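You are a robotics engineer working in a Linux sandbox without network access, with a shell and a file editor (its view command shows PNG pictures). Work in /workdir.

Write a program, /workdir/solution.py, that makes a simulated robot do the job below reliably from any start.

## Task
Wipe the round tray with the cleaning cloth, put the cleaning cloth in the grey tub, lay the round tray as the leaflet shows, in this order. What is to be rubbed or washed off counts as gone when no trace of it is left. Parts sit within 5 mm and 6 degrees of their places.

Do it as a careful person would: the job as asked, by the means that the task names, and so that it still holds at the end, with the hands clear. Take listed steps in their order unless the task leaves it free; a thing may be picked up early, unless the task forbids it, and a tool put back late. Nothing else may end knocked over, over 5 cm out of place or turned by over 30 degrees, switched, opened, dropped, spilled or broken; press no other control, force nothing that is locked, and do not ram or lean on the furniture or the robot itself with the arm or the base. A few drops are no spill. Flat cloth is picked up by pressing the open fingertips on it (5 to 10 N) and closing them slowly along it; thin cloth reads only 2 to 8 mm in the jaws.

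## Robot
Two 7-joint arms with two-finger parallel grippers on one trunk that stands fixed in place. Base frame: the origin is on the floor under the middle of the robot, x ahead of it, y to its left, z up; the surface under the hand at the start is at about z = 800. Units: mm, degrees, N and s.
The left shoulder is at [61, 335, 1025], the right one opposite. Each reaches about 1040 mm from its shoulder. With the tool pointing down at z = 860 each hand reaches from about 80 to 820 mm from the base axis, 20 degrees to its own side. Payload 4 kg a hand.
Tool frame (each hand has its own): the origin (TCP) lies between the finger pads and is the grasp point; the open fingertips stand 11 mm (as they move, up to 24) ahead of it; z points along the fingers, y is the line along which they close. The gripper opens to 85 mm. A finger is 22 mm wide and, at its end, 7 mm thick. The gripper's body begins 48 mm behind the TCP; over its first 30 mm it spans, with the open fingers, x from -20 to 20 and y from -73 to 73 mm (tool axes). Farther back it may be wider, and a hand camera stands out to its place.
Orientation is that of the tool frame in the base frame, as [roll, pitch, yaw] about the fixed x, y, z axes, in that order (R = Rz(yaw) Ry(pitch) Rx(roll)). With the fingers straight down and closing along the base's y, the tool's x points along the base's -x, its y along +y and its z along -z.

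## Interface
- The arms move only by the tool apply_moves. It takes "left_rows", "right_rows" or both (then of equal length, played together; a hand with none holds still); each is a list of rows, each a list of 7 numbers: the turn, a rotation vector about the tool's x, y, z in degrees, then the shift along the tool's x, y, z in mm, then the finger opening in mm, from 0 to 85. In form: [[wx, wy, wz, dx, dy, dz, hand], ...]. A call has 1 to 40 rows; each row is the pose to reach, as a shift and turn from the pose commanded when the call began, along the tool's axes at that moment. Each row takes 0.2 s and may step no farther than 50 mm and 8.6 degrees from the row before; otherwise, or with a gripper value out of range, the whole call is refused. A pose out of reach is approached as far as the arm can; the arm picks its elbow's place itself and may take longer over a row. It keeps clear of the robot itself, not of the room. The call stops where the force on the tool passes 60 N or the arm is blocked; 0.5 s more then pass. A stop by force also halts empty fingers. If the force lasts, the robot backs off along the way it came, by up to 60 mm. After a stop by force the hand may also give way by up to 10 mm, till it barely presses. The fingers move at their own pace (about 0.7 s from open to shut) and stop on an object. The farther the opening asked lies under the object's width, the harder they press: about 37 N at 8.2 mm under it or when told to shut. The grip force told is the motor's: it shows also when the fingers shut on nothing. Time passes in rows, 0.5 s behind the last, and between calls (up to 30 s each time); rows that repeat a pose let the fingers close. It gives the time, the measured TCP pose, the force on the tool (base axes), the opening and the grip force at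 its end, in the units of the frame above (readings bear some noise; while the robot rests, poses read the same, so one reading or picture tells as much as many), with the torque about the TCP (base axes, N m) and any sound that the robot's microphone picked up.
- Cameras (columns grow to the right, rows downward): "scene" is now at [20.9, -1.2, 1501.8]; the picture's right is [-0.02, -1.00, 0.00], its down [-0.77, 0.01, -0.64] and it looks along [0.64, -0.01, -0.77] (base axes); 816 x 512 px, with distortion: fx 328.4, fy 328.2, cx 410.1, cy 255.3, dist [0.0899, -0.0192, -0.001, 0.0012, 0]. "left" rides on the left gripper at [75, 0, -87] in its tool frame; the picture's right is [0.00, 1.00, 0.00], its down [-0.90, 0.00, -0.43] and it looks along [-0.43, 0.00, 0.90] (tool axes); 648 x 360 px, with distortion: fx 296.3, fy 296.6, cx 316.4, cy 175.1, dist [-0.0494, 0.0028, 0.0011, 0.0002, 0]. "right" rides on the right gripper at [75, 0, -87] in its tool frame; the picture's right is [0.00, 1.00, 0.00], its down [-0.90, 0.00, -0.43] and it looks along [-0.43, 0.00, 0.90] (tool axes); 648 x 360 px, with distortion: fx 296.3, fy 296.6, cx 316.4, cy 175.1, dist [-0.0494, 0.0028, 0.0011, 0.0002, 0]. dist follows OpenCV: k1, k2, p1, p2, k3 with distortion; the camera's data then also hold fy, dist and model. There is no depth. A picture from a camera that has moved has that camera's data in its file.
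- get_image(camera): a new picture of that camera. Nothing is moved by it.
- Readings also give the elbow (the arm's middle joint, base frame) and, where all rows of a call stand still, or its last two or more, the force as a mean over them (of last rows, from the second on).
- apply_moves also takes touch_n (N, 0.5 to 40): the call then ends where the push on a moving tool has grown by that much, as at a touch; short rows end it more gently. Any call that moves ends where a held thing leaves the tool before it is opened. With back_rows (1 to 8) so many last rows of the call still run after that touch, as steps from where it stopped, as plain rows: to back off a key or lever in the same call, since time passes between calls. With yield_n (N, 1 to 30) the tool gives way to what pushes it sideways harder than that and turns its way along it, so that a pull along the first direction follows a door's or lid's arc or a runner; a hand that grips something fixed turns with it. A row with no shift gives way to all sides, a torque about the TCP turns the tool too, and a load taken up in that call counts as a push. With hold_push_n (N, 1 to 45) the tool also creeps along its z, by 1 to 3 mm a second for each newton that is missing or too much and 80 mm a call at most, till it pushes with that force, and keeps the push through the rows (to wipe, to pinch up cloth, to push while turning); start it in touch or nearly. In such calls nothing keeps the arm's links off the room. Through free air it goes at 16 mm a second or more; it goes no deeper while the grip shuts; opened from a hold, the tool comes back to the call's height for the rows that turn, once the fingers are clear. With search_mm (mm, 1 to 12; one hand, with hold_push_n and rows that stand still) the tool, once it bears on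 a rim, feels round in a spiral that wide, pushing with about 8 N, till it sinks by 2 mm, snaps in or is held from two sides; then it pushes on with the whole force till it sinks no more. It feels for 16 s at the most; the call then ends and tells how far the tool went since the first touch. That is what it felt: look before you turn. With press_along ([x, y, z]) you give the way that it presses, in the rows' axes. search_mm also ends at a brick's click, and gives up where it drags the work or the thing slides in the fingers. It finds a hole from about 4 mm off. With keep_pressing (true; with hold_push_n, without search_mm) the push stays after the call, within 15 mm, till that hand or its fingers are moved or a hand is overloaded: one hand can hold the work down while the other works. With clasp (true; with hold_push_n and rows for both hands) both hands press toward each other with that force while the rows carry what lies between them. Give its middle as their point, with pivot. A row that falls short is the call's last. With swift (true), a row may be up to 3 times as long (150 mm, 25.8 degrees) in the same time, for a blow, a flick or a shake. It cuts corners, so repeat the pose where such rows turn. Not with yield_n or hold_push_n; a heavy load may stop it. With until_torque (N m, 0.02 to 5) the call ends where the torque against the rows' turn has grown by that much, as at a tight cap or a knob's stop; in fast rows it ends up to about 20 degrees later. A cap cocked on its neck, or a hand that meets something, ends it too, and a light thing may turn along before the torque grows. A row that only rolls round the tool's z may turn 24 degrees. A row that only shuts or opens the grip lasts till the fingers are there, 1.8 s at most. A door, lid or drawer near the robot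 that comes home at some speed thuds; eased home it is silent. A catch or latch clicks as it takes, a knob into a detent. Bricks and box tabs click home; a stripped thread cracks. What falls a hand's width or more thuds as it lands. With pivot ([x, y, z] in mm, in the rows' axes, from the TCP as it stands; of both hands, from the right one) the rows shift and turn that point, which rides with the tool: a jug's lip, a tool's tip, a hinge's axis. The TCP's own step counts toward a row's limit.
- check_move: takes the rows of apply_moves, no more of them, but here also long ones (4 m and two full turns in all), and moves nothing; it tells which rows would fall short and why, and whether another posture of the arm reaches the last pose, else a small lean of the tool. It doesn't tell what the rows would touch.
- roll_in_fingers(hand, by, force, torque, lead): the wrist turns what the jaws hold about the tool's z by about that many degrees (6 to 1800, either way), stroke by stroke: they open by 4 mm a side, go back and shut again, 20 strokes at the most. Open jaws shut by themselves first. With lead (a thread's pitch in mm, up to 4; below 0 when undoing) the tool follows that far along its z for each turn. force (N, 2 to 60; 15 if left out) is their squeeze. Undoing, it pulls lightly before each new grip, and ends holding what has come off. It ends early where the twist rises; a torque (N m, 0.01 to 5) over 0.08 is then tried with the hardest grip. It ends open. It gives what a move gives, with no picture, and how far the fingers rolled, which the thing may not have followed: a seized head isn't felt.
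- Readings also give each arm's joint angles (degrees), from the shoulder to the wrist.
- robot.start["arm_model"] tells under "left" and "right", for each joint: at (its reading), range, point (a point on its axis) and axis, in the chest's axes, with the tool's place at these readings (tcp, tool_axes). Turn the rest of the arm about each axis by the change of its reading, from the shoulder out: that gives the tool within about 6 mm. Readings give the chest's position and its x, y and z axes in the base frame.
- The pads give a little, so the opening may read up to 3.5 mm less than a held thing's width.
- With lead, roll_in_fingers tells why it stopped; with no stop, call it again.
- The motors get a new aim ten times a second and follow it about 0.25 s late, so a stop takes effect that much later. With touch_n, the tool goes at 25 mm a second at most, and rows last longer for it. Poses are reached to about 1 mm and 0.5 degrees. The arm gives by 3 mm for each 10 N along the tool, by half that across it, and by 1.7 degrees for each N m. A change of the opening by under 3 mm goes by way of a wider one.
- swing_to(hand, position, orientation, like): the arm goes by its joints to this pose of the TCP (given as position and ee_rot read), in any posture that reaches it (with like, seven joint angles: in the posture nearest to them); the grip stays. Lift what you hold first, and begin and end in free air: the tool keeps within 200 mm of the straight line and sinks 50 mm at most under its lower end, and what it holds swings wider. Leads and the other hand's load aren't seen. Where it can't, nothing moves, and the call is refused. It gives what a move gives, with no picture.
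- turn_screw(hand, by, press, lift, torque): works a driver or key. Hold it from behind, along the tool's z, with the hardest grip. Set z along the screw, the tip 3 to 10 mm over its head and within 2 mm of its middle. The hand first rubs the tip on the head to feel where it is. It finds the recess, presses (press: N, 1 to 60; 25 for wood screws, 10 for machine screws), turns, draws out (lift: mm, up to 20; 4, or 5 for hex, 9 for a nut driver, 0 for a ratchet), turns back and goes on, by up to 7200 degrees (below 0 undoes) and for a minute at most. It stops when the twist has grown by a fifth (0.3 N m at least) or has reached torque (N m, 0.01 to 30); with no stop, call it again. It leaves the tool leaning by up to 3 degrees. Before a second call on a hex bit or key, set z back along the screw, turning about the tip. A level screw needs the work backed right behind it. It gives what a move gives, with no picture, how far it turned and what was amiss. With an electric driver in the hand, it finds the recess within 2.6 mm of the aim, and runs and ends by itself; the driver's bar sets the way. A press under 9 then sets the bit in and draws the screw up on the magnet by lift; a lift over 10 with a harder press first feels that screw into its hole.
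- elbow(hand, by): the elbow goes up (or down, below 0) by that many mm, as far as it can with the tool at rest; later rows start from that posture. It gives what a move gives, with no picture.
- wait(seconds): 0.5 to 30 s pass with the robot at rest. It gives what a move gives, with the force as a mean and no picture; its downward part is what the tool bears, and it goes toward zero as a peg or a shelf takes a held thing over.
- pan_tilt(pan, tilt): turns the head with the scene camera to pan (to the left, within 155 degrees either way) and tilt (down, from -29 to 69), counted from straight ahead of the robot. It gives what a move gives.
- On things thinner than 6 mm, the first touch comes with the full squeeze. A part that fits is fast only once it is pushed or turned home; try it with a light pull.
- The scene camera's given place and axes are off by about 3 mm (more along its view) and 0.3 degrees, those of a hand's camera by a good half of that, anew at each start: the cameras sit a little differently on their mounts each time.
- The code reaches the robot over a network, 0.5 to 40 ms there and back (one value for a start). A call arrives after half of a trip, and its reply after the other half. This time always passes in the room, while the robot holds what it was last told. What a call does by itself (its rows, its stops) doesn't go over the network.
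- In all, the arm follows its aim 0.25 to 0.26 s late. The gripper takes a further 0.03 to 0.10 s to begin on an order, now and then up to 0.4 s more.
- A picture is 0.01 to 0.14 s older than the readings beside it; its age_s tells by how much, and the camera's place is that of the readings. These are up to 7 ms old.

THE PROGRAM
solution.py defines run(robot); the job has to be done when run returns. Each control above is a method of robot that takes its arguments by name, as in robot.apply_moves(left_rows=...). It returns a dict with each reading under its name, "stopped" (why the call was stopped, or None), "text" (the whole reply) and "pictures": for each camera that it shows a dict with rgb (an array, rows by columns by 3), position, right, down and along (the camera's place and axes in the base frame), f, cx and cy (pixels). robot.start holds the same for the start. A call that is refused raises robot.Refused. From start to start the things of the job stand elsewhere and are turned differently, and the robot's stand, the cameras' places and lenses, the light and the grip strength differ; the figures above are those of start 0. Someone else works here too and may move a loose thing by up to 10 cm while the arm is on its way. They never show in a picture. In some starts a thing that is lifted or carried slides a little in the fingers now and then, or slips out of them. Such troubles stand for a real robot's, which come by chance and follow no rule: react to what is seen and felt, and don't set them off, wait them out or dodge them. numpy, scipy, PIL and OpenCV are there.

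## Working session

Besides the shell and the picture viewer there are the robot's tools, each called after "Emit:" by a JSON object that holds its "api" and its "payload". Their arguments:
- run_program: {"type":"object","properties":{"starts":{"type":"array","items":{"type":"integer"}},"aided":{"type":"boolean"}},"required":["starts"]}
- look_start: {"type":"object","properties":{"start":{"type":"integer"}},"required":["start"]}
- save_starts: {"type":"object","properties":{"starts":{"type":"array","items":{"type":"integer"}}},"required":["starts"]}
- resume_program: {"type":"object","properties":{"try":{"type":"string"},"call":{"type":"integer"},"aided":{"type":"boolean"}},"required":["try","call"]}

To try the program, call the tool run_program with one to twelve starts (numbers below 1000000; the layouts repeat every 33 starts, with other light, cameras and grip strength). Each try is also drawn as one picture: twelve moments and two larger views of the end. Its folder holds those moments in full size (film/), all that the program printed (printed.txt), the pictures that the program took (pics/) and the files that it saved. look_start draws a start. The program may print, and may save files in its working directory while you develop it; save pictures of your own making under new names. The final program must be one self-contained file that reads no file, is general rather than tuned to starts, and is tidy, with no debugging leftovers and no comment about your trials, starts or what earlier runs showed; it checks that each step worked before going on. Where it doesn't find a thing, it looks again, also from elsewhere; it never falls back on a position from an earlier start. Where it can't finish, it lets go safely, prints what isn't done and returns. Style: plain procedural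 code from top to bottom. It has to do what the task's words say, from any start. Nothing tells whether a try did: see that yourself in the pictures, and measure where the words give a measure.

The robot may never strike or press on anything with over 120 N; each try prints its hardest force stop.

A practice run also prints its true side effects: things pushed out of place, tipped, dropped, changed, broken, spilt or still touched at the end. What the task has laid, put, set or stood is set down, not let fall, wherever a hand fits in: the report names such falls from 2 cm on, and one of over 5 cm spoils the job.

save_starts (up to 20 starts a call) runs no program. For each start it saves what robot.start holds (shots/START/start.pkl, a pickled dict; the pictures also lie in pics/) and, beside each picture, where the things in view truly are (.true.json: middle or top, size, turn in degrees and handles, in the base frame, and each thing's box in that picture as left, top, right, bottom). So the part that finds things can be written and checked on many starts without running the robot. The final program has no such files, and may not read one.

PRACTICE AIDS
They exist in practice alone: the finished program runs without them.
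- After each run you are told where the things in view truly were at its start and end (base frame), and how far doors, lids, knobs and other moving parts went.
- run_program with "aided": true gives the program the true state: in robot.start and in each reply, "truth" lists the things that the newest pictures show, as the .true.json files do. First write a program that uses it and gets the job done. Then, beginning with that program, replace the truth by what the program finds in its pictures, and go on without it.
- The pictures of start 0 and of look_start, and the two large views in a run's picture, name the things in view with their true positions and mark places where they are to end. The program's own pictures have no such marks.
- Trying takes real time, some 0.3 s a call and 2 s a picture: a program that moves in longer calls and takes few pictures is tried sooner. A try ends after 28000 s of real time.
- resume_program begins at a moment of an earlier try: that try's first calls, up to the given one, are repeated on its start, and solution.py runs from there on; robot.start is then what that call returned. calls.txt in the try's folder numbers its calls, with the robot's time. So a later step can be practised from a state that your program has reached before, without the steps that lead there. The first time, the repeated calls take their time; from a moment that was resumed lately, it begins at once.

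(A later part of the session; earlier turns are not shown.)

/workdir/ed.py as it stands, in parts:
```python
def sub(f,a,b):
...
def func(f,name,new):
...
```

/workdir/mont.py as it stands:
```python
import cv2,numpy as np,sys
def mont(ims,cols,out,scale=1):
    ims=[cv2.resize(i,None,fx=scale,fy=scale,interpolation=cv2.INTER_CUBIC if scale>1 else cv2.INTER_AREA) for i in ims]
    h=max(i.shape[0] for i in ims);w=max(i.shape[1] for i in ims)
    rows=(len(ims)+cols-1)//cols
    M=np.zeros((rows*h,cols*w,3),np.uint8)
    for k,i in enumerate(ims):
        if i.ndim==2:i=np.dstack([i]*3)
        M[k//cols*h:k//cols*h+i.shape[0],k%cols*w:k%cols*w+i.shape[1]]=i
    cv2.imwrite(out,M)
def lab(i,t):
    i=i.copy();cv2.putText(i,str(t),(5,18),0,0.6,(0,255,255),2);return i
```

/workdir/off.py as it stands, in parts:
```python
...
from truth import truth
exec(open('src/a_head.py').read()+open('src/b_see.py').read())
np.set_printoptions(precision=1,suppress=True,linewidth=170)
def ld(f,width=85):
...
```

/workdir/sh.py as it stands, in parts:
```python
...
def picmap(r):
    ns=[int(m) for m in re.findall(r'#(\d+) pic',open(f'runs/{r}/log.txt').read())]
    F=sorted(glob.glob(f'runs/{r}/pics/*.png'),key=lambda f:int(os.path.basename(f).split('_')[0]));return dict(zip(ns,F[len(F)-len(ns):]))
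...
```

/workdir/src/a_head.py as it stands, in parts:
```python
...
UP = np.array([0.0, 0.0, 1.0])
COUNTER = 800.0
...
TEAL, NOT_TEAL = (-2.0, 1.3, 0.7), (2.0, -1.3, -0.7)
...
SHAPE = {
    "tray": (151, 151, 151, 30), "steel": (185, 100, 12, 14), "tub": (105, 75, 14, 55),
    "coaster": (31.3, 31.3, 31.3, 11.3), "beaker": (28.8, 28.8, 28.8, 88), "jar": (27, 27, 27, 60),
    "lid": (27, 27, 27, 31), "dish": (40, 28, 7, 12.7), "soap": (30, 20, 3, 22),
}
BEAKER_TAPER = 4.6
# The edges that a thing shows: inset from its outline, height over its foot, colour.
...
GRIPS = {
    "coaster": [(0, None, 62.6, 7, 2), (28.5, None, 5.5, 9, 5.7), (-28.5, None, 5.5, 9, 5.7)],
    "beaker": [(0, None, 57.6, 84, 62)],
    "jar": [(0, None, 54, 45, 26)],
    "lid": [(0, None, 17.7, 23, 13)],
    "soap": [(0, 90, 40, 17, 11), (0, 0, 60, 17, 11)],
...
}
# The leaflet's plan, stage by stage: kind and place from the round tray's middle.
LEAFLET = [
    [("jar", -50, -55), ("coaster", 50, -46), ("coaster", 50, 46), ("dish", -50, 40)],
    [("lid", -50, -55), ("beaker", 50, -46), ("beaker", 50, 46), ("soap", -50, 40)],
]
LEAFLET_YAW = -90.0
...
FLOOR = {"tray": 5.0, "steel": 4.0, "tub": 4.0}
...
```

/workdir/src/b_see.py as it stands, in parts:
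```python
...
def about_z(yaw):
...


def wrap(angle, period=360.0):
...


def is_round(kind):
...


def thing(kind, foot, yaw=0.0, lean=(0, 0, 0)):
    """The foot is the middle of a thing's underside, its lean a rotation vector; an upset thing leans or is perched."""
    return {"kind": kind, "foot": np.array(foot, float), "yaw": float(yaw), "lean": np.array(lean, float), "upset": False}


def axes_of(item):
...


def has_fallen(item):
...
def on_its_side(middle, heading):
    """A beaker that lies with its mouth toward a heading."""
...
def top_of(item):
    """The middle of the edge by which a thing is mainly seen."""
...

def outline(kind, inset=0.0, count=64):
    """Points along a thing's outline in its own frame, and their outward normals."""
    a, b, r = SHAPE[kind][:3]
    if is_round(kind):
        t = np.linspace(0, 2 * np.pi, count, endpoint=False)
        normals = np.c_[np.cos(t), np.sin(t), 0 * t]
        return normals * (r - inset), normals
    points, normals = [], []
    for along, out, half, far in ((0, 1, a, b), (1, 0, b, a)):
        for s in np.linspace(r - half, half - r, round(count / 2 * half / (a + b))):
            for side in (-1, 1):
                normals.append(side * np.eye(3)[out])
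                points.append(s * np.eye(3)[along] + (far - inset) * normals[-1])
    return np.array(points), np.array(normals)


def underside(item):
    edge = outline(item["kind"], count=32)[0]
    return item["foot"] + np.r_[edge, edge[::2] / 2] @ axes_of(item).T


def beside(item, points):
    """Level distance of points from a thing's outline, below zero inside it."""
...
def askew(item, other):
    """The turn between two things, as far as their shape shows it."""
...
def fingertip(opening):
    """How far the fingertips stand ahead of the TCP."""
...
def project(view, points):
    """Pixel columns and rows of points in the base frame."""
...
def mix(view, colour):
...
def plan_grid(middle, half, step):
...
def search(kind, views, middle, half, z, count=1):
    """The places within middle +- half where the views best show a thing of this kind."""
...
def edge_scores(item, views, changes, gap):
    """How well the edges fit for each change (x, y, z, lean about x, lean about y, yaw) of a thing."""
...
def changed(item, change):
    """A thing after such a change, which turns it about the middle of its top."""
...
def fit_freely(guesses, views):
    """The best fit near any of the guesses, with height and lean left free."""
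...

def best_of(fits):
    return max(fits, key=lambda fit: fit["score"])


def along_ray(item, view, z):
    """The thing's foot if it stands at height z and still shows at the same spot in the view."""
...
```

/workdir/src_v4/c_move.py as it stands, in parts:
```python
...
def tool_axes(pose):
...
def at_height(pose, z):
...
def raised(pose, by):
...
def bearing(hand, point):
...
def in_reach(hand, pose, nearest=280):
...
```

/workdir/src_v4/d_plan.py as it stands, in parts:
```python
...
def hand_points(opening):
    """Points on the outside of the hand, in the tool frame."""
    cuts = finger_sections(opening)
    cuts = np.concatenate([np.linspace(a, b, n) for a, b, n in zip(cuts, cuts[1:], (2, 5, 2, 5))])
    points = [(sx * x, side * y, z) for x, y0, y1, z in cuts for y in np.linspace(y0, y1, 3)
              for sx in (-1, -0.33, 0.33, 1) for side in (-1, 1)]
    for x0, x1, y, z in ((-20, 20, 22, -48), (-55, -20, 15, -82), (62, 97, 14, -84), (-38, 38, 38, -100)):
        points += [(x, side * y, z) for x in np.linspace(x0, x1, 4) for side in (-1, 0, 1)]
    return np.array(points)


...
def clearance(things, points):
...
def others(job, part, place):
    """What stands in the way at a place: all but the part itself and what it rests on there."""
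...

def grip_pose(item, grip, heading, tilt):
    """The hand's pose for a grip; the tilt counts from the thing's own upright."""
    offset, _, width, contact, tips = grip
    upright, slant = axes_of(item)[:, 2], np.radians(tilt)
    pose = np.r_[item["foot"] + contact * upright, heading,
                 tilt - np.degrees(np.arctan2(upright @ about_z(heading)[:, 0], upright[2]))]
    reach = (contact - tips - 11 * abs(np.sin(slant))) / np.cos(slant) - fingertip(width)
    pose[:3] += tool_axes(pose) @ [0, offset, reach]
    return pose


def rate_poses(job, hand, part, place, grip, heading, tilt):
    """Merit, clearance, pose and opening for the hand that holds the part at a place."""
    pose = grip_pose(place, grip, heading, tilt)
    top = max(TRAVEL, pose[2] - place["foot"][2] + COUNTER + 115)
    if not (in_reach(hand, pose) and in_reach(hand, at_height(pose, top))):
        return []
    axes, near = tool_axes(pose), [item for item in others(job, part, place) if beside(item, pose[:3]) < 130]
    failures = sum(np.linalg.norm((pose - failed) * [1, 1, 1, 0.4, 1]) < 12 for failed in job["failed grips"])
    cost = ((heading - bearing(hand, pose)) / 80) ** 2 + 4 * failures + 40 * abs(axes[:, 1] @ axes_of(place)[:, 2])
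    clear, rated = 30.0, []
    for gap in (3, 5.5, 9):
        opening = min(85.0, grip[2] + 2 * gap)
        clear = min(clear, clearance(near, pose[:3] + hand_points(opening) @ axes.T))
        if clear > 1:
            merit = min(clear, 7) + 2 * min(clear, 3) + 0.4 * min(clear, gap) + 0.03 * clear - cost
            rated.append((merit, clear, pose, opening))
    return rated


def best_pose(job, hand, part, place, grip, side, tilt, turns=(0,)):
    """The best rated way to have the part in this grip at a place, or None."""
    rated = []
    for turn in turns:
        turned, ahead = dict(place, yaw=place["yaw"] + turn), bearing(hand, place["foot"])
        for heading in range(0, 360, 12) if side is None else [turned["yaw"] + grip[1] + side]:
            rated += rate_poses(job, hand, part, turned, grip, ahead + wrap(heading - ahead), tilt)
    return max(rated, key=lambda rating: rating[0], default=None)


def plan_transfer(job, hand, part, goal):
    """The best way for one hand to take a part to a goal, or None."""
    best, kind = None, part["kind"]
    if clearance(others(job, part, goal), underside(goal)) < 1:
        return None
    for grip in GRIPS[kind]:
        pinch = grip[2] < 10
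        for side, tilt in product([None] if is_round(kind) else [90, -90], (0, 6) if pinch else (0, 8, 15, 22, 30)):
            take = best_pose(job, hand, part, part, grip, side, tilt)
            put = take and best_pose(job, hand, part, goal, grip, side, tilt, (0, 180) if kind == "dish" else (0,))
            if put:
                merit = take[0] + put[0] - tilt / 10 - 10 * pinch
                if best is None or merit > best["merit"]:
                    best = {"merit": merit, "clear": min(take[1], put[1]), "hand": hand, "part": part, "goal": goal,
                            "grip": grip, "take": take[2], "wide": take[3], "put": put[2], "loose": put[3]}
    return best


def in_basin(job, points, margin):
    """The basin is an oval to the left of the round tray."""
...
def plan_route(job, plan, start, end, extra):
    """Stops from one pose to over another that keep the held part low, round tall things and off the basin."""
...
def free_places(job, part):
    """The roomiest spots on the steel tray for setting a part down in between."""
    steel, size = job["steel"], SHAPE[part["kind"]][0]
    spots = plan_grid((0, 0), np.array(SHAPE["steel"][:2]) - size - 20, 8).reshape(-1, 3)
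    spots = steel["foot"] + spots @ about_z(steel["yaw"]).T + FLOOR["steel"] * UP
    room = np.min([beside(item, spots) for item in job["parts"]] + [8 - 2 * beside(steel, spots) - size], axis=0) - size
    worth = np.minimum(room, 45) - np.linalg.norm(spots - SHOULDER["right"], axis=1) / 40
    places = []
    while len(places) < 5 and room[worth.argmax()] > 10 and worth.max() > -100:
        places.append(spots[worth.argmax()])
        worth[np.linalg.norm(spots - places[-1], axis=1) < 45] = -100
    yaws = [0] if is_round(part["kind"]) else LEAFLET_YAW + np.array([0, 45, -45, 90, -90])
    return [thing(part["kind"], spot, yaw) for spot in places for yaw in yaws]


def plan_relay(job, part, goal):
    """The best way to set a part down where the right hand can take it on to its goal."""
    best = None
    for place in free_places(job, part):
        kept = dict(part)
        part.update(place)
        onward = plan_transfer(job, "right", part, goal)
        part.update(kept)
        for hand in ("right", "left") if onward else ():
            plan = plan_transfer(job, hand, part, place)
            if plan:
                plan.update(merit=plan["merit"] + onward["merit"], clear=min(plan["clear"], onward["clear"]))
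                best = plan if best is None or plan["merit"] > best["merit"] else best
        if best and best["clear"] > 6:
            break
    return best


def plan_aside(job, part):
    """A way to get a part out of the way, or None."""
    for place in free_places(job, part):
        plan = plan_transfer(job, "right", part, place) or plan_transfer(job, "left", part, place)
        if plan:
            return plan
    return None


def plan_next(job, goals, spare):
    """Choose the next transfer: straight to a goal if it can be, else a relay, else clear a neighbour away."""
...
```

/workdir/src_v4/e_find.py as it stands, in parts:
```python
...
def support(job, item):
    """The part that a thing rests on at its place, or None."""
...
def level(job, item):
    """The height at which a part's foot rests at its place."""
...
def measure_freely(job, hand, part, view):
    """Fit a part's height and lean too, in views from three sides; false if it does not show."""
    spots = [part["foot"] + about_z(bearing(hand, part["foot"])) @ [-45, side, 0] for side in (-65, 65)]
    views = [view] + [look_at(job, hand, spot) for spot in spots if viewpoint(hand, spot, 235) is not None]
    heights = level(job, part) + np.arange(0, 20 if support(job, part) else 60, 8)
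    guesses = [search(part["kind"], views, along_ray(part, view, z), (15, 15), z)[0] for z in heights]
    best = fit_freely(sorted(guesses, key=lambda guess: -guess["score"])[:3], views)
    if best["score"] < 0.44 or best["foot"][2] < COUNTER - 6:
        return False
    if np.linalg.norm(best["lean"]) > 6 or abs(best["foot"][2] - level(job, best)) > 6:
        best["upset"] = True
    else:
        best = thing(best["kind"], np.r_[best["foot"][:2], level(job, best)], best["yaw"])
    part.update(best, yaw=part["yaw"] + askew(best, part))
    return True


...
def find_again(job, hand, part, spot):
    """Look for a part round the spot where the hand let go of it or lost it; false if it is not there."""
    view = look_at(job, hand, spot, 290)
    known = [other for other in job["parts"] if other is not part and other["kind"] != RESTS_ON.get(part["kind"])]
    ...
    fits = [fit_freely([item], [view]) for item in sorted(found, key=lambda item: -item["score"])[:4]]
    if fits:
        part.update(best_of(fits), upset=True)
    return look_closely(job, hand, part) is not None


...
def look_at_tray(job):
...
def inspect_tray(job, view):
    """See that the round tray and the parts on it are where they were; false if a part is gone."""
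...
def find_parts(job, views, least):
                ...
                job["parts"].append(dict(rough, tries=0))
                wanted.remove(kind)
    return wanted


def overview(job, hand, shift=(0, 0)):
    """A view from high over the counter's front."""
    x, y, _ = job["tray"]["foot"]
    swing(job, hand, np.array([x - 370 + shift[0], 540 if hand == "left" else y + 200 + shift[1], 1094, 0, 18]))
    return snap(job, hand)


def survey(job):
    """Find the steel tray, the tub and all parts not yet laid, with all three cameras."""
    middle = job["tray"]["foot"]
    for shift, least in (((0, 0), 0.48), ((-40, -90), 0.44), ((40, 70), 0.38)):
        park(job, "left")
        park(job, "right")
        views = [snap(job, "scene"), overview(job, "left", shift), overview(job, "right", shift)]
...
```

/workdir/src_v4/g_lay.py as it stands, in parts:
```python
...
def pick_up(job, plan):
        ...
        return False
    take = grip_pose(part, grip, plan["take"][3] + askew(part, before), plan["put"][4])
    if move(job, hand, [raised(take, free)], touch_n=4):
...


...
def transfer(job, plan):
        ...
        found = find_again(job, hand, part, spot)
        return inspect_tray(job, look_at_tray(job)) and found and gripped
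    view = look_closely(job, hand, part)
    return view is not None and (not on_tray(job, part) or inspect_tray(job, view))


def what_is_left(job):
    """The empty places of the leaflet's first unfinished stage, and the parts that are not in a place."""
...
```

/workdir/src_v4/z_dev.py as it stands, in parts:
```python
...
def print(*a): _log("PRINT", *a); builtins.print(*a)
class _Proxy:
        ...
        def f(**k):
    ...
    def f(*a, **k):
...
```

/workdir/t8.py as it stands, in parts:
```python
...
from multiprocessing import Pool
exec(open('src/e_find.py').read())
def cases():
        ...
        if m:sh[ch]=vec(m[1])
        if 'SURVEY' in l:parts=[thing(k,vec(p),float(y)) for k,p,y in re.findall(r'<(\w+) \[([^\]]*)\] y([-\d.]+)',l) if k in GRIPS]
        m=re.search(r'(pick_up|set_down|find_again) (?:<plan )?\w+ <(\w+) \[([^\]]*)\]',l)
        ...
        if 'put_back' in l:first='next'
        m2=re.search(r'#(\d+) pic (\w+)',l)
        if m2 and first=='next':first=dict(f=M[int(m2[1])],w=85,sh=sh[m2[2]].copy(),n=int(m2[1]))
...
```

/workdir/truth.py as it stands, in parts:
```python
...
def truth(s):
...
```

View /workdir/v/m.png

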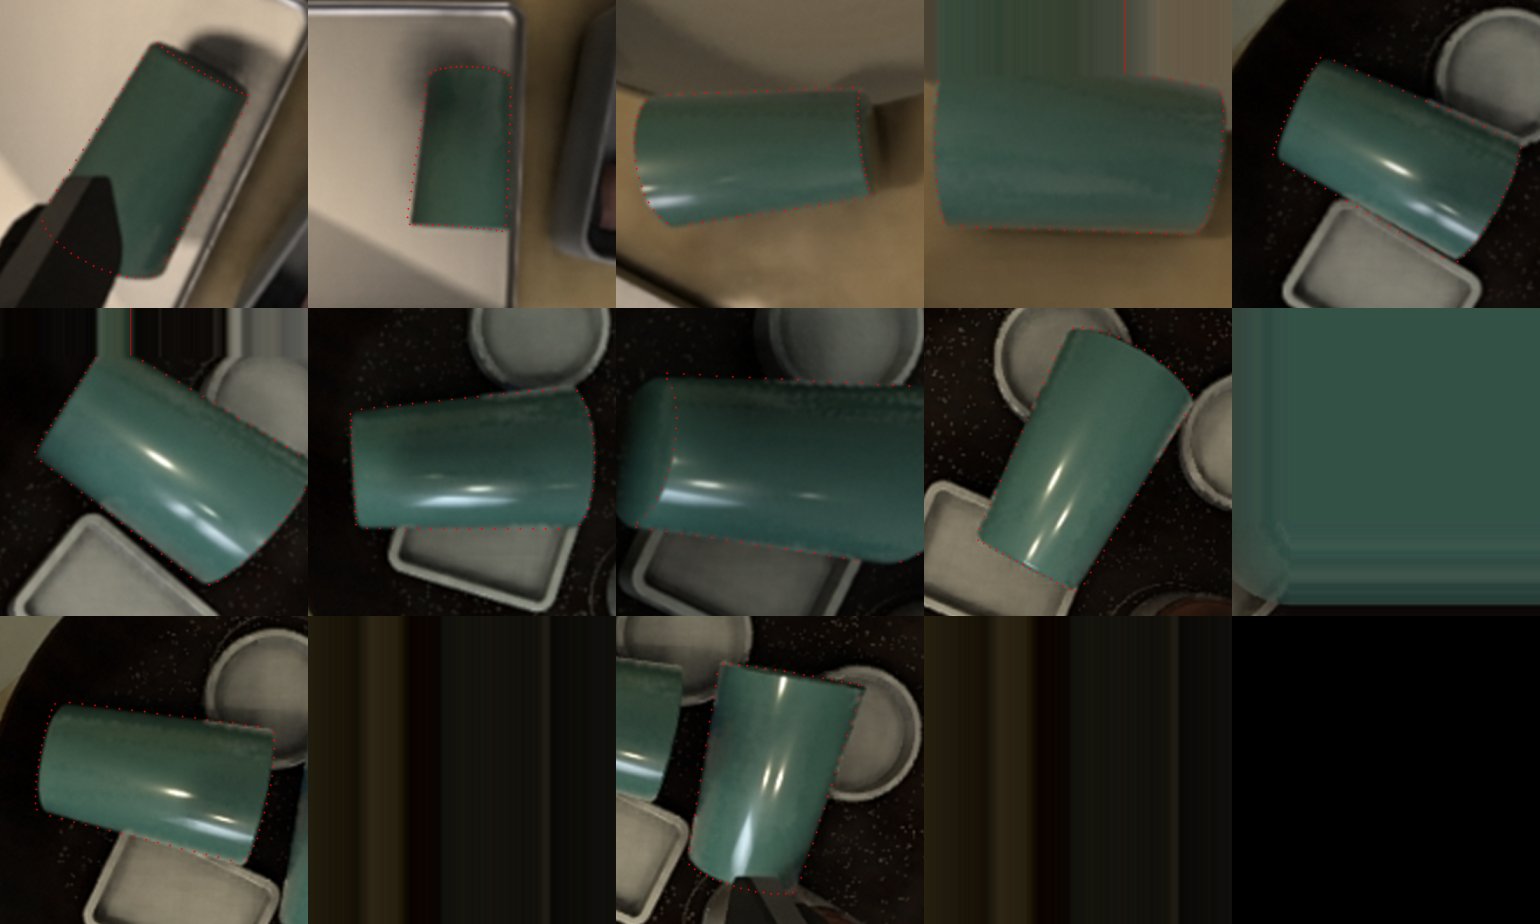

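```bash
cd /workdir && cat > e2.py <<'E'
from ed import *
sub('a_head.py','BEAKER_TAPER = 4.6','BEAKER_TAPER = 4.3')
sub('b_see.py','''def best_of(fits):''','''def search_fallen(views, spots):
    """The best fit of a beaker on its side, about the one among the spots that is most teal in all views."""
    teal = []
    for view in views:
        v, u = project(view, spots + 35 * UP)[::-1]
        blurred = cv2.GaussianBlur(mix(view, TEAL), (0, 0), 4) - np.median(mix(view, TEAL))
        teal.append(np.where(map_coordinates(view["free"], [v, u], order=1) > 0.9, map_coordinates(blurred, [v, u], order=1), 9))
    middle = spots[np.argmax(np.min(teal, axis=0) * (np.min(teal, axis=0) < 9))] + 35 * UP
    shifts = np.random.default_rng(0).normal(size=(400, 6)) * [14, 14, 6, 0, 0, 0]
    guesses = []
    for beaker in [on_its_side(middle, heading) for heading in range(0, 360, 20)]:
        scores = edge_scores(beaker, views, shifts, 5)
        guesses.append(dict(changed(beaker, shifts[scores.argmax()]), score=scores.max()))
    return dict(fit_freely([best_of(guesses)], views), upset=True)


def best_of(fits):''')
E
python e2.py && cat > t11.py <<'E'
from off import *
from sh import picmap
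import re
vec=lambda s:np.array(s.split(),float)
def surveys(r):
    M=picmap(r);P=[];out=[];T=None;tray=None
    for l in open(f'runs/{r}/log.txt'):
        m=re.search(r'#(\d+) pic (\w+)',l)
        if m:
            if m[2]=='scene':P=[]
            P.append(M[int(m[1])])
        m=re.search(r'=> <tray \[([^\]]*)\]',l)
        if m:tray=vec(m[1])
        if ' TRUTH' in l:T=l.split('TRUTH')[1].strip()
        if 'SURVEY' in l: out.append((list(P),T,tray,[thing(k,vec(f),float(y)) for k,f,y in re.findall(r'<(\w+) \[([^\]]*)\] y([-\d.]+)',l)]))
    return out
for r in sys.argv[1:]:
  r=r.replace('_','_start');seen=set()
  for P,T,tray,things in surveys(r):
    key=re.findall(r'beaker[^t]*t\d+',T)
    if str(key) in seen:continue
    seen.add(str(key))
    V=[ld(f) for f in P];t=time.time()
    up=search('beaker',V,tray+[-150,270,0],(310,500),802,4)
    spots=plan_grid(tray+[-150,170,0],(310,400),5).reshape(-1,3)+800*UP
    tub=[x for x in things if x['kind']=='tub'][0]
    spots=spots[beside(tub,spots)>0]
    for b in up:
        if b['score']>0.45:spots=spots[beside(b,spots)>15]
    t=time.time();f=search_fallen(V,spots)
    print(r,len(V),key,'| up',*[f"{b['foot'][:2]}{b['score']:.2f}" for b in up],'| fallen',f['foot']+axes_of(f)@UP*44,axes_of(f)@UP*100,round(f['score'],2),round(time.time()-t,1),flush=True)
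E
(python t11.py 016_208 016_215 016_226 016_230 018_307 018_311 > v/a.txt 2>&1 &  python t11.py 018_298 018_300 018_303 018_304 018_305 018_309 018_310 018_317 018_323 018_329 > v/b.txt 2>&1; wait); cat v/a.txt v/b.txt
```

```text
016_start208 3 [] | up [429.9  -6.8]0.67 [519.9  20.2]0.34 [ 665.4 -138.8]0.17 [ 533.4 -141.8]0.17 | fallen [ 734.4 -144.1  819.3] [-45.3  84.4  28.6] 0.54 1.3
016_start208 4 ['beaker[391.0, -87.0, 830.0]t87'] | up [523.9  16.9]0.63 [315.4 -76.1]0.20 [ 645.4 -245.6]0.19 [ 681.4 -280.1]0.18 | fallen [390.8 -88.6 833.2] [-99.   11.3   8.9] 0.62 2.2
016_start208 4 ['beaker[568.0, 53.0, 826.0]t87', 'beaker[391.0, -87.0, 830.0]t87'] | up [ 645.4 -245.8]0.21 [333.4 -76.3]0.20 [ 394.9 -182.8]0.18 [ 556.9 -112.3]0.18 | fallen [568.6  54.9 826.2] [-54.9  82.9  10.6] 0.8 1.9
016_start208 4 ['beaker[568.0, 53.0, 826.0]t87', 'beaker[390.0, -103.0, 830.0]t87'] | up [333.7 -89.5]0.21 [ 345.7 -278.5]0.19 [ 731.2 -164.5]0.19 [ 576.7 -130. ]0.18 | fallen [568.5  55.2 826.6] [-55.2  82.6  11.3] 0.79 1.8
016_start215 3 [] | up [347.4 265.3]0.70 [452.4  92.8]0.63 [551.4 -96.2]0.18 [ 626.4 -148.7]0.18 | fallen [723.5   6.7 812.5] [-60.9  74.7  26.6] 0.48 1.2
016_start215 4 ['beaker[699.0, 22.0, 831.0]t87'] | up [554.5  74.8]0.61 [ 650.5 -102.2]0.23 [557.5  22.3]0.21 [670.  -78.2]0.19 | fallen [701.2  18.9 833.5] [ 11.3 -99.3   4.5] 0.72 2.0
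016_start215 4 ['beaker[689.0, 17.0, 831.0]t87'] | up [554.8  74.9]0.61 [ 650.8 -102.1]0.23 [733.3  13.4]0.19 [ 662.8 -151.6]0.18 | fallen [692.2  12.3 834.3] [  7.   99.2 -10.5] 0.67 1.6
016_start215 4 ['beaker[684.0, 15.0, 831.0]t87'] | up [554.4  75.9]0.60 [ 645.9 -102.6]0.24 [408.9 -35.1]0.17 [ 732.9 -138.6]0.17 | fallen [686.9  13.  832.9] [  7.3 -99.7   3.9] 0.73 1.8
016_start215 4 ['beaker[678.0, 14.0, 831.0]t87'] | up [554.4  75. ]0.60 [ 650.4 -102. ]0.22 [549.9  10.5]0.18 [671.4  -1.5]0.18 | fallen [681.1  11.8 833.9] [ 10.4 -99.3   5.3] 0.74 1.5
016_start226 4 [] | up [574.7  61.8]0.47 [564.2 154.8]0.46 [541.7 105.3]0.19 [ 775.7 -211.2]0.16 | fallen [ 754.1 -188.5  822.4] [-30.2  86.3  40.4] 0.46 1.8
016_start226 4 ['beaker[717.0, -179.0, 844.0]t87'] | up [564.5 154.9]0.45 [ 692.  -292.1]0.19 [ 651.5 -229.1]0.17 [ 465.5 -229.1]0.16 | fallen [ 716.7 -178.3  844.2] [ 38.4 -92.3   1.1] 0.74 2.0
016_start230 3 [] | up [428.3  39.5]0.69 [519.8 216.5]0.35 [452.3  87.5]0.18 [542.3 -29.5]0.17 | fallen [731.1 -50.1 819.1] [-49.1  80.4  33.6] 0.54 1.2
016_start230 4 ['beaker[694.0, -74.0, 843.0]t87'] | up [520.3 220.4]0.54 [ 640.3 -145.6]0.22 [362.8 -72.1]0.18 [541.3 172.4]0.18 | fallen [693.4 -75.6 845.8] [ 98.  -10.   17.3] 0.76 1.8
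016_start230 4 ['beaker[684.0, -15.0, 834.0]t82', 'beaker[703.0, -106.0, 835.0]t81'] | up [ 639.1 -146.5]0.19 [412.6 -89.5]0.17 [ 666.1 -193. ]0.17 [363.1 -71.5]0.16 | fallen [ 700.  -105.4  841.4] [92.  32.9 21.4] 0.72 1.7
016_start230 4 ['beaker[685.0, -13.0, 831.0]t87', 'beaker[702.0, -97.0, 831.0]t87'] | up [ 640.  -146.3]0.22 [ 652.  -200.3]0.20 [412.  -86.3]0.19 [548.5 -26.3]0.18 | fallen [699.3 -97.2 834.5] [85.9 50.7  7.5] 0.68 1.7
016_start230 4 ['beaker[685.0, -14.0, 831.0]t87', 'beaker[702.0, -97.0, 831.0]t87'] | up [545.8 -24.9]0.19 [ 638.8 -146.4]0.18 [364.3 -71.4]0.18 [595.3 -69.9]0.17 | fallen [699.  -97.6 835.1] [86.4 50.   5.7] 0.68 1.8
016_start230 4 ['beaker[688.0, -13.0, 831.0]t87', 'beaker[702.0, -97.0, 831.0]t87'] | up [361.8 -71. ]0.18 [679.8 -36.5]0.18 [ 625.8 -159.5]0.17 [546.3 -26. ]0.17 | fallen [699.5 -97.4 834.4] [86.  50.6  6.6] 0.69 1.8
016_start230 4 ['beaker[690.0, -12.0, 831.0]t87', 'beaker[702.0, -97.0, 831.0]t87'] | up [361.  -72.6]0.19 [412.  -89.1]0.18 [ 314.5 -216.6]0.18 [ 653.5 -198.6]0.17 | fallen [700.1 -96.8 836.1] [86.3 49.  12.8] 0.69 1.8
016_start230 4 ['beaker[689.0, -12.0, 831.0]t87', 'beaker[702.0, -97.0, 831.0]t87'] | up [ 640.2 -146.3]0.21 [362.7 -71.3]0.19 [413.7 -83.3]0.18 [682.2 -36.8]0.17 | fallen [698.8 -97.4 834.8] [86.6 49.7  4.5] 0.69 1.8
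016_start230 4 ['beaker[667.0, -17.0, 831.0]t87', 'beaker[693.0, -109.0, 831.0]t87'] | up [362.2 -71. ]0.20 [ 636.7 -150.5]0.19 [660.7 -47. ]0.18 [411.7 -87.5]0.17 | fallen [665.1 -19.9 830.9] [-14.5  98.2 -11.8] 0.71 1.8
016_start230 4 ['beaker[671.0, -15.0, 831.0]t87', 'beaker[693.0, -109.0, 831.0]t87'] | up [ 643.6 -150.7]0.19 [556.6 -72.7]0.18 [363.1 -71.2]0.18 [412.6 -83.2]0.17 | fallen [ 690.1 -108.8  833.5] [71.2 70.2  1.4] 0.74 2.2
016_start230 4 ['beaker[693.0, -11.0, 831.0]t87', 'beaker[694.0, -109.0, 831.0]t87'] | up [ 637.6 -150.6]0.21 [546.1 -27.6]0.21 [ 667.6 -191.1]0.19 [411.1 -87.6]0.18 | fallen [695.6 -62.8 844.7] [  7.1  98.9 -13.2] 0.35 2.5
018_start307 4 [] | up [428.7  -4.2]0.62 [523.2  16.8]0.45 [473.7 163.8]0.21 [473.7  34.8]0.20 | fallen [ 706.5 -143.1  834.5] [-26.6  85.8  44. ] 0.47 2.6
018_start311 3 [] | up [430.1  40.9]0.65 [430.1 132.4]0.63 [ 533.6 -118.1]0.22 [544.1 -23.6]0.20 | fallen [726.6 -44.3 817.9] [-54.4  74.1  39.4] 0.55 1.5
018_start298 3 [] | up [437.4 188.1]0.60 [516.9 108.6]0.37 [656.4 -44.4]0.20 [ 557.4 -120.9]0.17 | fallen [728.5 -40.1 814.2] [-48.5  77.3  40.9] 0.54 1.5
018_start300 3 [] | up [430.8 -18.8]0.69 [ 430.8 -108.8]0.64 [ 657.3 -191.3]0.22 [ 625.8 -125.3]0.17 | fallen [ 721.1 -199.8  815.5] [-34.   83.5  43.2] 0.54 1.5
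018_start303 3 [] | up [481.4  31.2]0.67 [494.9 -54.3]0.59 [ 596.9 -232.8]0.18 [ 716.9 -138.3]0.18 | fallen [ 790.  -145.8  808.9] [-31.5  79.3  52.1] 0.56 1.4
018_start304 3 [] | up [329.4 169.6]0.64 [512.4 166.6]0.36 [ 552.9 -190.4]0.18 [549.9 -73.4]0.18 | fallen [727.8 -93.4 818.2] [-53.2  80.   27.9] 0.54 1.2
018_start305 3 [] | up [430.1  -9.8]0.68 [392.6 333.7]0.55 [ 671.6 -231.8]0.18 [529.1 -89.3]0.17 | fallen [713.1 -94.4 826. ] [-54.7  79.2  27. ] 0.49 1.2
018_start309 3 [] | up [430.1  79.8]0.66 [521.6  93.3]0.31 [ 551.6 -190.2]0.20 [ 779.6 -245.7]0.18 | fallen [719.2 -93.1 835.3] [-48.   80.1  35.8] 0.54 1.5
018_start310 3 [] | up [479.   30.3]0.63 [501.5 -65.7]0.59 [ 597.5 -239.7]0.16 [554.  -80.7]0.16 | fallen [ 762.5 -140.1  827.3] [-45.5  80.1  38.9] 0.49 1.2
018_start317 3 [] | up [447.   -6.6]0.71 [511.5  71.4]0.42 [ 541.5 -191.1]0.20 [657.  -93.6]0.20 | fallen [702.9 -94.1 816.3] [-55.2  77.9  29.8] 0.47 1.2
018_start323 3 [] | up [336.9  97.2]0.63 [431.4  -7.8]0.62 [473.4  50.7]0.19 [552.9 -66.3]0.18 | fallen [738.2 -90.2 814.2] [-54.5  78.5  29.4] 0.54 1.3
018_start329 3 [] | up [432.6  39.6]0.66 [519.6 219.6]0.33 [ 560.1 -132.9]0.18 [608.1 -59.4]0.17 | fallen [730.2 -49.2 815.3] [-50.7  78.9  34.7] 0.53 1.5
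```

```bash
cd /workdir && cat > e3.py <<'E'
from ed import *
func('b_see.py','search_fallen','''def search_fallen(views, spots):
    """The best fit of a beaker on its side, about the one among the spots that is most teal in all views."""
    teal = np.full(len(spots), np.inf)
    for view in views:
        image = cv2.GaussianBlur(mix(view, TEAL) - np.median(mix(view, TEAL)), (0, 0), 4)
        shade, free = (map_coordinates(i, project(view, spots)[::-1], order=1) for i in (image, view["free"]))
        teal = np.where(free > 0.9, np.minimum(teal, shade), teal)
    middle = spots[np.nan_to_num(teal, posinf=0).argmax()]
    shifts, guesses = np.random.default_rng(0).normal(size=(500, 6)) * [13, 13, 8, 0, 0, 0], []
    for beaker in [on_its_side(middle, heading) for heading in range(0, 360, 20)]:
        scores = edge_scores(beaker, views, shifts, 5)
        guesses.append(dict(changed(beaker, shifts[scores.argmax()]), score=scores.max()))
    index = np.argmax([guess["score"] for guess in guesses])
    return dict(fit_freely([guesses[index], guesses[index - len(guesses) // 2]], views), upset=True)
''')
sub('b_see.py','''def outline(kind''','''def middle_of(item):
    return (item["foot"] + top_of(item)) / 2


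def outline(kind''')
func('b_see.py','underside','''def skin(item):
    """Points on a thing's underside and round its top."""
    edge = outline(item["kind"], count=32)[0]
    return item["foot"] + np.r_[edge, edge[::2] / 2, edge[::2] + SHAPE[item["kind"]][3] * UP] @ axes_of(item).T
''')
for f in ('d_plan.py','e_find.py'):
    s=open('src/'+f).read();open('src/'+f,'w').write(s.replace('underside(','skin('))
sub('a_head.py','''# The leaflet's plan''','''FALLEN_GRIP = (0, None, 55.5, 62, 45)
# The leaflet's plan''')
sub('d_plan.py','''    for x0, x1, y, z in ((-20, 20, 22, -48), (-55, -20, 15, -82), (62, 97, 14, -84), (-38, 38, 38, -100)):
''','''    for x0, x1, y, z in ((-20, 20, 22, -48), (-55, -20, 15, -82), (62, 97, 14, -84), (-38, 38, 38, -100),
                         (-45, 77, 50, -142), (-45, 45, 45, -190)):
''')
func('d_plan.py','grip_pose','''def grip_pose(item, grip, heading, tilt):
    """The hand's pose for a grip; the tilt counts from the thing's own upright."""
    offset, _, width, contact, tips = grip
    upright, slant = axes_of(item)[:, 2], np.radians(min(abs(tilt), 45))
    pose = np.r_[item["foot"] + contact * upright, heading,
                 tilt - np.degrees(np.arctan2(upright @ about_z(heading)[:, 0], upright[2]))]
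    _, across, ahead = tool_axes(pose).T
    reach = (contact - tips - 11 * np.sin(slant)) / np.cos(slant) - fingertip(width)
    pose[:3] += offset * (across - upright * (across @ upright)) + reach * ahead
    return pose
''')
sub('d_plan.py','''    if not (in_reach(hand, pose) and in_reach(hand, at_height(pose, top))):''','''    if abs(pose[4]) > 58 or not (in_reach(hand, pose) and in_reach(hand, at_height(pose, top))):''')
sub('d_plan.py','''beside(item, pose[:3]) < 130]''','''beside(item, pose[:3]) < 170]''')
func('d_plan.py','best_pose','''def best_pose(job, hand, part, place, grip, side, tilt, turns=(0,)):
    """The best rated way to have the part in this grip at a place, or None."""
    rated, ahead = [], bearing(hand, place["foot"])
    leaning = np.degrees(np.arctan2(-place["lean"][0], place["lean"][1]))
    all_round = leaning + np.arange(0, 360, 180 if has_fallen(place) else 12)
    for turned in [dict(place, yaw=place["yaw"] + turn) for turn in turns]:
        for heading in all_round if side is None else [turned["yaw"] + grip[1] + side]:
            rated += rate_poses(job, hand, part, turned, grip, ahead + wrap(heading - ahead), tilt)
    return max(rated, key=lambda rating: rating[0], default=None)
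''')
func('d_plan.py','plan_transfer','''def plan_transfer(job, hand, part, goal):
    """The best way for one hand to take a part to a goal, or None."""
    best, kind = None, part["kind"]
    if clearance(others(job, part, goal), skin(goal)) < 1:
        return None
    for grip in [FALLEN_GRIP] if has_fallen(part) else GRIPS[kind]:
        pinch = grip[2] < 10
        tilts = np.outer([-1, 1], [35, 45, 55, 75, 90, 105, 120]).flat if has_fallen(part) else (0, 8, 15, 22, 30)
        for side, tilt in product([None] if is_round(kind) else [90, -90], (0, 6) if pinch else tilts):
            take = best_pose(job, hand, part, part, grip, side, tilt)
            put = take and best_pose(job, hand, part, goal, grip, side, tilt, (0, 180) if kind == "dish" else (0,))
            if put:
                merit = take[0] + put[0] - max(abs(take[2][4]), abs(put[2][4])) / 10 - 10 * (pinch or has_fallen(goal))
                if best is None or merit > best["merit"]:
                    best = {"merit": merit, "clear": min(take[1], put[1]), "hand": hand, "part": part, "goal": goal,
                            "grip": grip, "tilt": tilt, "take": take[2], "wide": take[3], "put": put[2], "loose": put[3]}
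    return best
''')
sub('d_plan.py','''    yaws = [0] if is_round(part["kind"]) else LEAFLET_YAW + np.array([0, 45, -45, 90, -90])
    return [thing(part["kind"], spot, yaw) for spot in places for yaw in yaws]''','''    yaws = [0] if is_round(part["kind"]) else LEAFLET_YAW + np.array([0, 45, -45, 90, -90])
    lying = [on_its_side(spot + (size - BEAKER_TAPER / 2) * UP, bearing("right", spot) + turn)
             for spot in places for turn in (90, -90, 135, -135) if has_fallen(part)]
    return [thing(part["kind"], spot, yaw) for spot in places for yaw in yaws] + lying''')
func('d_plan.py','plan_relay','''def plan_relay(job, part, goal=None):
    """The best way to set a part aside where the right hand can take it on to its goal, or at least stand it up."""
    best, floor = None, COUNTER + FLOOR["steel"]
    for place in free_places(job, part):
        kept = dict(part)
        part.update(place)
        upright = thing(part["kind"], np.r_[middle_of(place)[:2], floor], place["yaw"])
        onward = plan_transfer(job, "right", part, goal or upright)
        part.update(kept)
        for hand in ("right", "left") if onward else ():
            plan = plan_transfer(job, hand, part, place)
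            if plan:
                plan.update(merit=plan["merit"] + onward["merit"], clear=min(plan["clear"], onward["clear"]))
                best = plan if best is None or plan["merit"] > best["merit"] else best
        if best and best["clear"] > 6:
            break
    return best
''')
func('d_plan.py','plan_aside','')
s=open('src/d_plan.py').read();open('src/d_plan.py','w').write(s.replace('plan_aside(','plan_relay('))
sub('g_lay.py','''askew(part, before), plan["put"][4])''','''askew(part, before), plan["tilt"])''')
sub('g_lay.py','''        return inspect_tray(job, look_at_tray(job)) and found and gripped
''','''        return inspect_tray(job, look_at_tray(job)) and found and gripped
    job["ruled out"] = []
''')
sub('e_find.py','''    heights = level(job, part) + np.arange(0, 20 if support(job, part) else 60, 8)
    guesses = [search(part["kind"], views, along_ray(part, view, z), (15, 15), z)[0] for z in heights]
    best = fit_freely(sorted(guesses, key=lambda guess: -guess["score"])[:3], views)
''','''    if has_fallen(part):
        best = search_fallen(views, middle_of(part)[None])
    else:
        heights = level(job, part) + np.arange(0, 20 if support(job, part) else 60, 8)
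        guesses = [search(part["kind"], views, along_ray(part, view, z), (15, 15), z)[0] for z in heights]
        best = fit_freely(sorted(guesses, key=lambda guess: -guess["score"])[:3], views)
''')
sub('e_find.py','''    spots = [part["foot"] + about_z(bearing(hand, part["foot"])) @ [-45, side, 0] for side in (-65, 65)]''','''    spots = [part["foot"] + about_z(bearing(hand, part["foot"])) @ [-45, side, 0] for side in (-65, 65)]''')
sub('e_find.py','''    if fits:
        part.update(best_of(fits), upset=True)''','''    fits = [fit for fit in fits if np.linalg.norm(fit["lean"]) < 50]
    if fits:
        part.update(best_of(fits), upset=True)''')
sub('e_find.py','''                wanted.remove(kind)
    return wanted
''','''                wanted.remove(kind)
    if "beaker" in wanted and find_fallen(job, views, least + 0.1):
        wanted.remove("beaker")
    return wanted


def find_fallen(job, views, least):
    """Add a beaker that lies on its side to the parts; false if the views show none."""
    spots = plan_grid(job["tray"]["foot"] + [-150, 170, 0], (310, 400), 5).reshape(-1, 3) + (COUNTER + 35) * UP
    free = beside(job["tub"], spots) > 0
    for part in job["parts"]:
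        free &= (part["kind"] != "beaker") | (np.linalg.norm(spots - middle_of(part), axis=1) > 50)
    fallen = search_fallen(views, spots[free])
    if fallen["score"] > least:
        job["parts"].append(dict(fallen, tries=0))
    return fallen["score"] > least
''')
E
python e3.py && ./build.sh dev && cat t4.py && cat truth.py
```

```text
1398 solution.py
from off import *
from multiprocessing import Pool
for n in 'c_move d_plan e_find f_wipe g_lay'.split(): exec(open(f'src/{n}.py').read())
def one(s):
    T=[thing(t['kind'],t['p'],t['yaw']) for t in truth(s)];t0=time.time()
    job={t['kind']:t for t in T if t['kind'] in FLOOR};job['parts']=[dict(t,tries=0) for t in T if t['kind'] in GRIPS];job['failed grips']=[]
    line=f'{s:2d} ';im=np.full((600,900,3),255,np.uint8);c=job['tray']['foot'];H=[]
    px=lambda p:np.c_[720-(p[:,1]-c[1]),150-(p[:,0]-c[0])].astype(np.int32)
    for t in T:cv2.polylines(im,[cv2.convexHull(px(underside(t)))],True,(0,150,0) if t['kind']=='beaker' else (0,0,0),2)
    for n in range(20):
        goals,spare=what_is_left(job)
        if not goals:break
        p=plan_next(job,goals,spare)
        if p is None:line+='FAIL ';break
        fin=any(p['goal'] is g for g in goals)
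        R=np.array(plan_route(job,p,raised(p['take'],12),raised(p['put'],20),0));h=R[:,2]-(p['take'][2]-p['part']['foot'][2])-800
        L=np.linalg.norm(np.diff(R[:,:3],axis=0),axis=1)
        for a,b,z in zip(px(R),px(R)[1:],h):cv2.line(im,tuple(a.tolist()),tuple(b.tolist()),(255,0,0) if z<35 else (0,180,255) if z<60 else (0,0,255),3)
        line+=('' if fin else p['hand'][0].upper()+'>')+p['part']['kind'][:2]+('P' if p['grip'][2]<10 else '')+' t%d c%.0f h%.0f|'%(p['take'][4],p['clear'],h.max())
        H.append((L.sum(),L[h[1:]>60].sum(),len(R)));p['part'].update(p['goal'])
    return line+'%.0fs'%(time.time()-t0),im,H
with Pool(2) as P:R=P.map(one,list(map(int,sys.argv[1:])))
for r in R:print(r[0])
print(np.mean(sum([r[2] for r in R],[]),axis=0))
from mont import *
mont([r[1] for r in R[:9]],3,'v/m.png',0.5)
import json,numpy as np
K={'coaster':'coaster','tooth beaker':'beaker','oblong soap dish':'dish','wrapped soap':'soap','cotton pad jar':'jar','jar lid':'lid','grey tub':'tub','steel service tray':'steel','round tray':'tray'}
def truth(s):
    o=[]
    for t in json.load(open(f'/workdir/shots/{s%33}/pics/000_scene.true.json'))['things']:
        if t['name'] in K:o.append(dict(kind=K[t['name']],p=np.array([*t['centre'][:2],t['foot_top_z'][0]]),yaw=t['yaw']))
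    return o
```

```bash
cd /workdir && sed -i 's/underside/skin/' t4.py && cat > t12.py <<'E'
from off import *
from multiprocessing import Pool
for n in 'c_move d_plan e_find f_wipe g_lay'.split(): exec(open(f'src/{n}.py').read())
def one(s):
    T=[thing(t['kind'],t['p'],t['yaw']) for t in truth(s)];t0=time.time();R=np.random.default_rng(s)
    job={t['kind']:t for t in T if t['kind'] in FLOOR};job['parts']=[dict(t,tries=0) for t in T if t['kind'] in GRIPS];job['failed grips']=[]
    c=job['tray']['foot'];used=[]
    G=LEAFLET[0]+LEAFLET[1][:1+s%2]
    for k,x,y in G:
        p=[p for p in job['parts'] if p['kind']==k and not any(p is u for u in used)][0];used.append(p)
        p.update(thing(k,c+[x,y,0],-90));p['foot'][2]=level(job,p)
    b=[p for p in job['parts'] if p['kind']=='beaker' and not any(p is u for u in used)][0]
    while True:
        m=c+[R.uniform(-380,80),R.uniform(-100,300),0]
        if in_basin(job,m,0) or beside(job['tub'],m)<30:continue
        h=R.uniform(0,360)
        for z in np.arange(827,850,2):
            f=on_its_side(np.r_[m[:2],z],h);P=np.concatenate([skin(dict(f,foot=f['foot']))]+[np.linspace(skin(f)[:32:2],skin(f)[48:],8).reshape(-1,3)])
            if z>=800+26+max([FLOOR[k] for k in FLOOR if beside(job[k],m)<0],default=0) and clearance([o for o in others(job,b,f) if o is not b],P)>-4:break
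        else:continue
        break
    b.update(f);line=f'{s:2d} {m[:2]-c[:2]} z{z} h{h:.0f}: '
    for n in range(5):
        goals,spare=what_is_left(job)
        if not b['upset']:break
        p=plan_next(job,goals,spare)
        if p is None or p['part'] is not b:line+='FAIL ';break
        Rr=np.array(plan_route(job,p,raised(p['take'],12),raised(p['put'],20),0))
        line+=p['hand'][0]+(' lie' if p['goal']['upset'] else ' up')+' take%s put%s c%.0f top%.0f| '%(p['take'][3:].round(),p['put'][3:].round(),p['clear'],Rr[:,2].max())
        p['part'].update(p['goal'])
    return line+'%.0fs'%(time.time()-t0)
with Pool(2) as P:
    for r in P.imap(one,range(40)):print(r,flush=True)
E
time python t12.py
```

```text
 0 [-87.    7.9] z843 h15: FAIL 13s
 1 [-144.6  280.2] z827 h52: l up take[ 52. -42.] put[-96.  45.] c30 top927| 5s
 2 [-185.5  153.3] z827 h348: l lie take[-12.   3.] put[-77.   3.] c8 top895| r up take[103.  42.] put[ 96. -45.] c8 top926| 11s
 3 [-180.8   91.6] z827 h58: r up take[ 58. -42.] put[-0. 45.] c3 top927| 22s
 4 [ 53.8 104.5] z849 h351: r lie take[-9. 18.] put[149.  18.] c6 top916| r up take[-31.  42.] put[ 48. -45.] c26 top927| 16s
 5 [ 8.3 57. ] z841 h177: r up take[-3. 42.] put[ 72. -45.] c9 top943| 5s
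 6 [-207.7  295. ] z831 h228: r up take[48. 42.] put[108. -45.] c7 top927| 3s
 7 [-13.3  87.2] z841 h109: l up take[-71.  42.] put[-72. -45.] c12 top938| 2s
 8 [-229.6  294.9] z831 h115: l up take[-65.  32.] put[  0. -55.] c2 top925| 12s
 9 [20.3 14.7] z831 h217: FAIL 25s
10 [ 59.8 -16.9] z845 h298: r lie take[118. -33.] put[  5. -33.] c8 top934| r up take[ 5. 42.] put[ 72. -45.] c11 top940| 13s
11 [-320.9   99.7] z831 h217: FAIL 13s
12 [-264.6  278.7] z831 h68: l up take[-112.   42.] put[-24. -45.] c7 top927| 4s
13 [-248.3  225.5] z831 h30: l up take[ 30. -52.] put[-24.  35.] c4 top927| 15s
14 [ 2.3 44.4] z837 h253: r lie take[73. 12.] put[105.  12.] c7 top916| l up take[-75. -32.] put[-72.  55.] c7 top926| 11s
15 [-117.1  -41.5] z849 h259: FAIL 37s
16 [-219.9  148.6] z831 h8: l up take[  8. -32.] put[-12.  55.] c3 top926| 11s
17 [-183.   144.5] z827 h265: r up take[85. 42.] put[108. -45.] c3 top927| 19s
18 [-196.3  187. ] z827 h101: l up take[-79.  42.] put[-24. -45.] c8 top927| 2s
19 [-186.6  270.3] z827 h99: l up take[-81.  42.] put[-24. -45.] c7 top927| 2s
20 [-324.  109.] z831 h147: l up take[-33.  32.] put[-12. -55.] c2 top926| 17s
21 [-339.   152.3] z831 h353: r up take[ -7. -42.] put[60. 45.] c10 top921| 2s
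22 [-339.3  161.3] z831 h165: l up take[-15.  42.] put[-24. -45.] c21 top927| 2s
23 [-327.7  161.3] z831 h307: r up take[127.  42.] put[ 72. -45.] c8 top926| 3s
24 [-117.9  249.6] z827 h31: l lie take[-149.   12.] put[-0. 12.] c6 top914| l up take[-0. 42.] put[  0. -45.] c10 top927| 11s
25 [-379.1  -22.8] z827 h357: l lie take[-183.   -3.] put[-0. -3.] c6 top914| l up take[-0. 42.] put[-36. -45.] c6 top927| 12s
26 [-127.8  153.7] z827 h61: l up take[ 61. -42.] put[ 0. 45.] c8 top927| 3s
27 [-59.   25.5] z845 h44: r lie take[44.  3.] put[139.   3.] c16 top916| r up take[139. -42.] put[48. 45.] c20 top927| 17s
28 [-228.5  250.4] z831 h342: l lie take[-18.  33.] put[-95.  33.] c1 top894| r up take[85. 42.] put[ 36. -45.] c7 top926| 20s
29 [-357.   102.5] z831 h187: FAIL 15s
30 [-337.6  137. ] z831 h282: FAIL 11s
31 [-162.6  171. ] z827 h14: l up take[ 14. -32.] put[-96.  55.] c17 top926| 2s
32 [ 1.8 83.9] z843 h114: l up take[-66.  52.] put[-60. -35.] c10 top943| 4s
33 [-175.9  127.4] z827 h327: r up take[-33. -32.] put[-0. 55.] c7 top926| 1s
34 [-378.1  248.9] z847 h87: l lie take[-93.  -3.] put[ 0. -3.] c6 top907| r up take[ 0. 42.] put[ 48. -45.] c7 top925| 12s
35 [-224.5   83.4] z827 h337: r up take[-23. -42.] put[84. 45.] c6 top927| 1s
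36 [31.2 61.4] z843 h246: r up take[66. 32.] put[ 96. -55.] c3 top934| 16s
37 [-56.1 164.7] z839 h25: FAIL 10s
38 [-178.5   93.8] z827 h49: l lie take[49.  3.] put[-36.   3.] c2 top900| l up take[-36. -42.] put[-48.  45.] c20 top927| 14s
39 [-149.2  115.7] z827 h49: FAIL 19s
real	3m42.614s
user	5m25.073s
sys	0m26.002s
```

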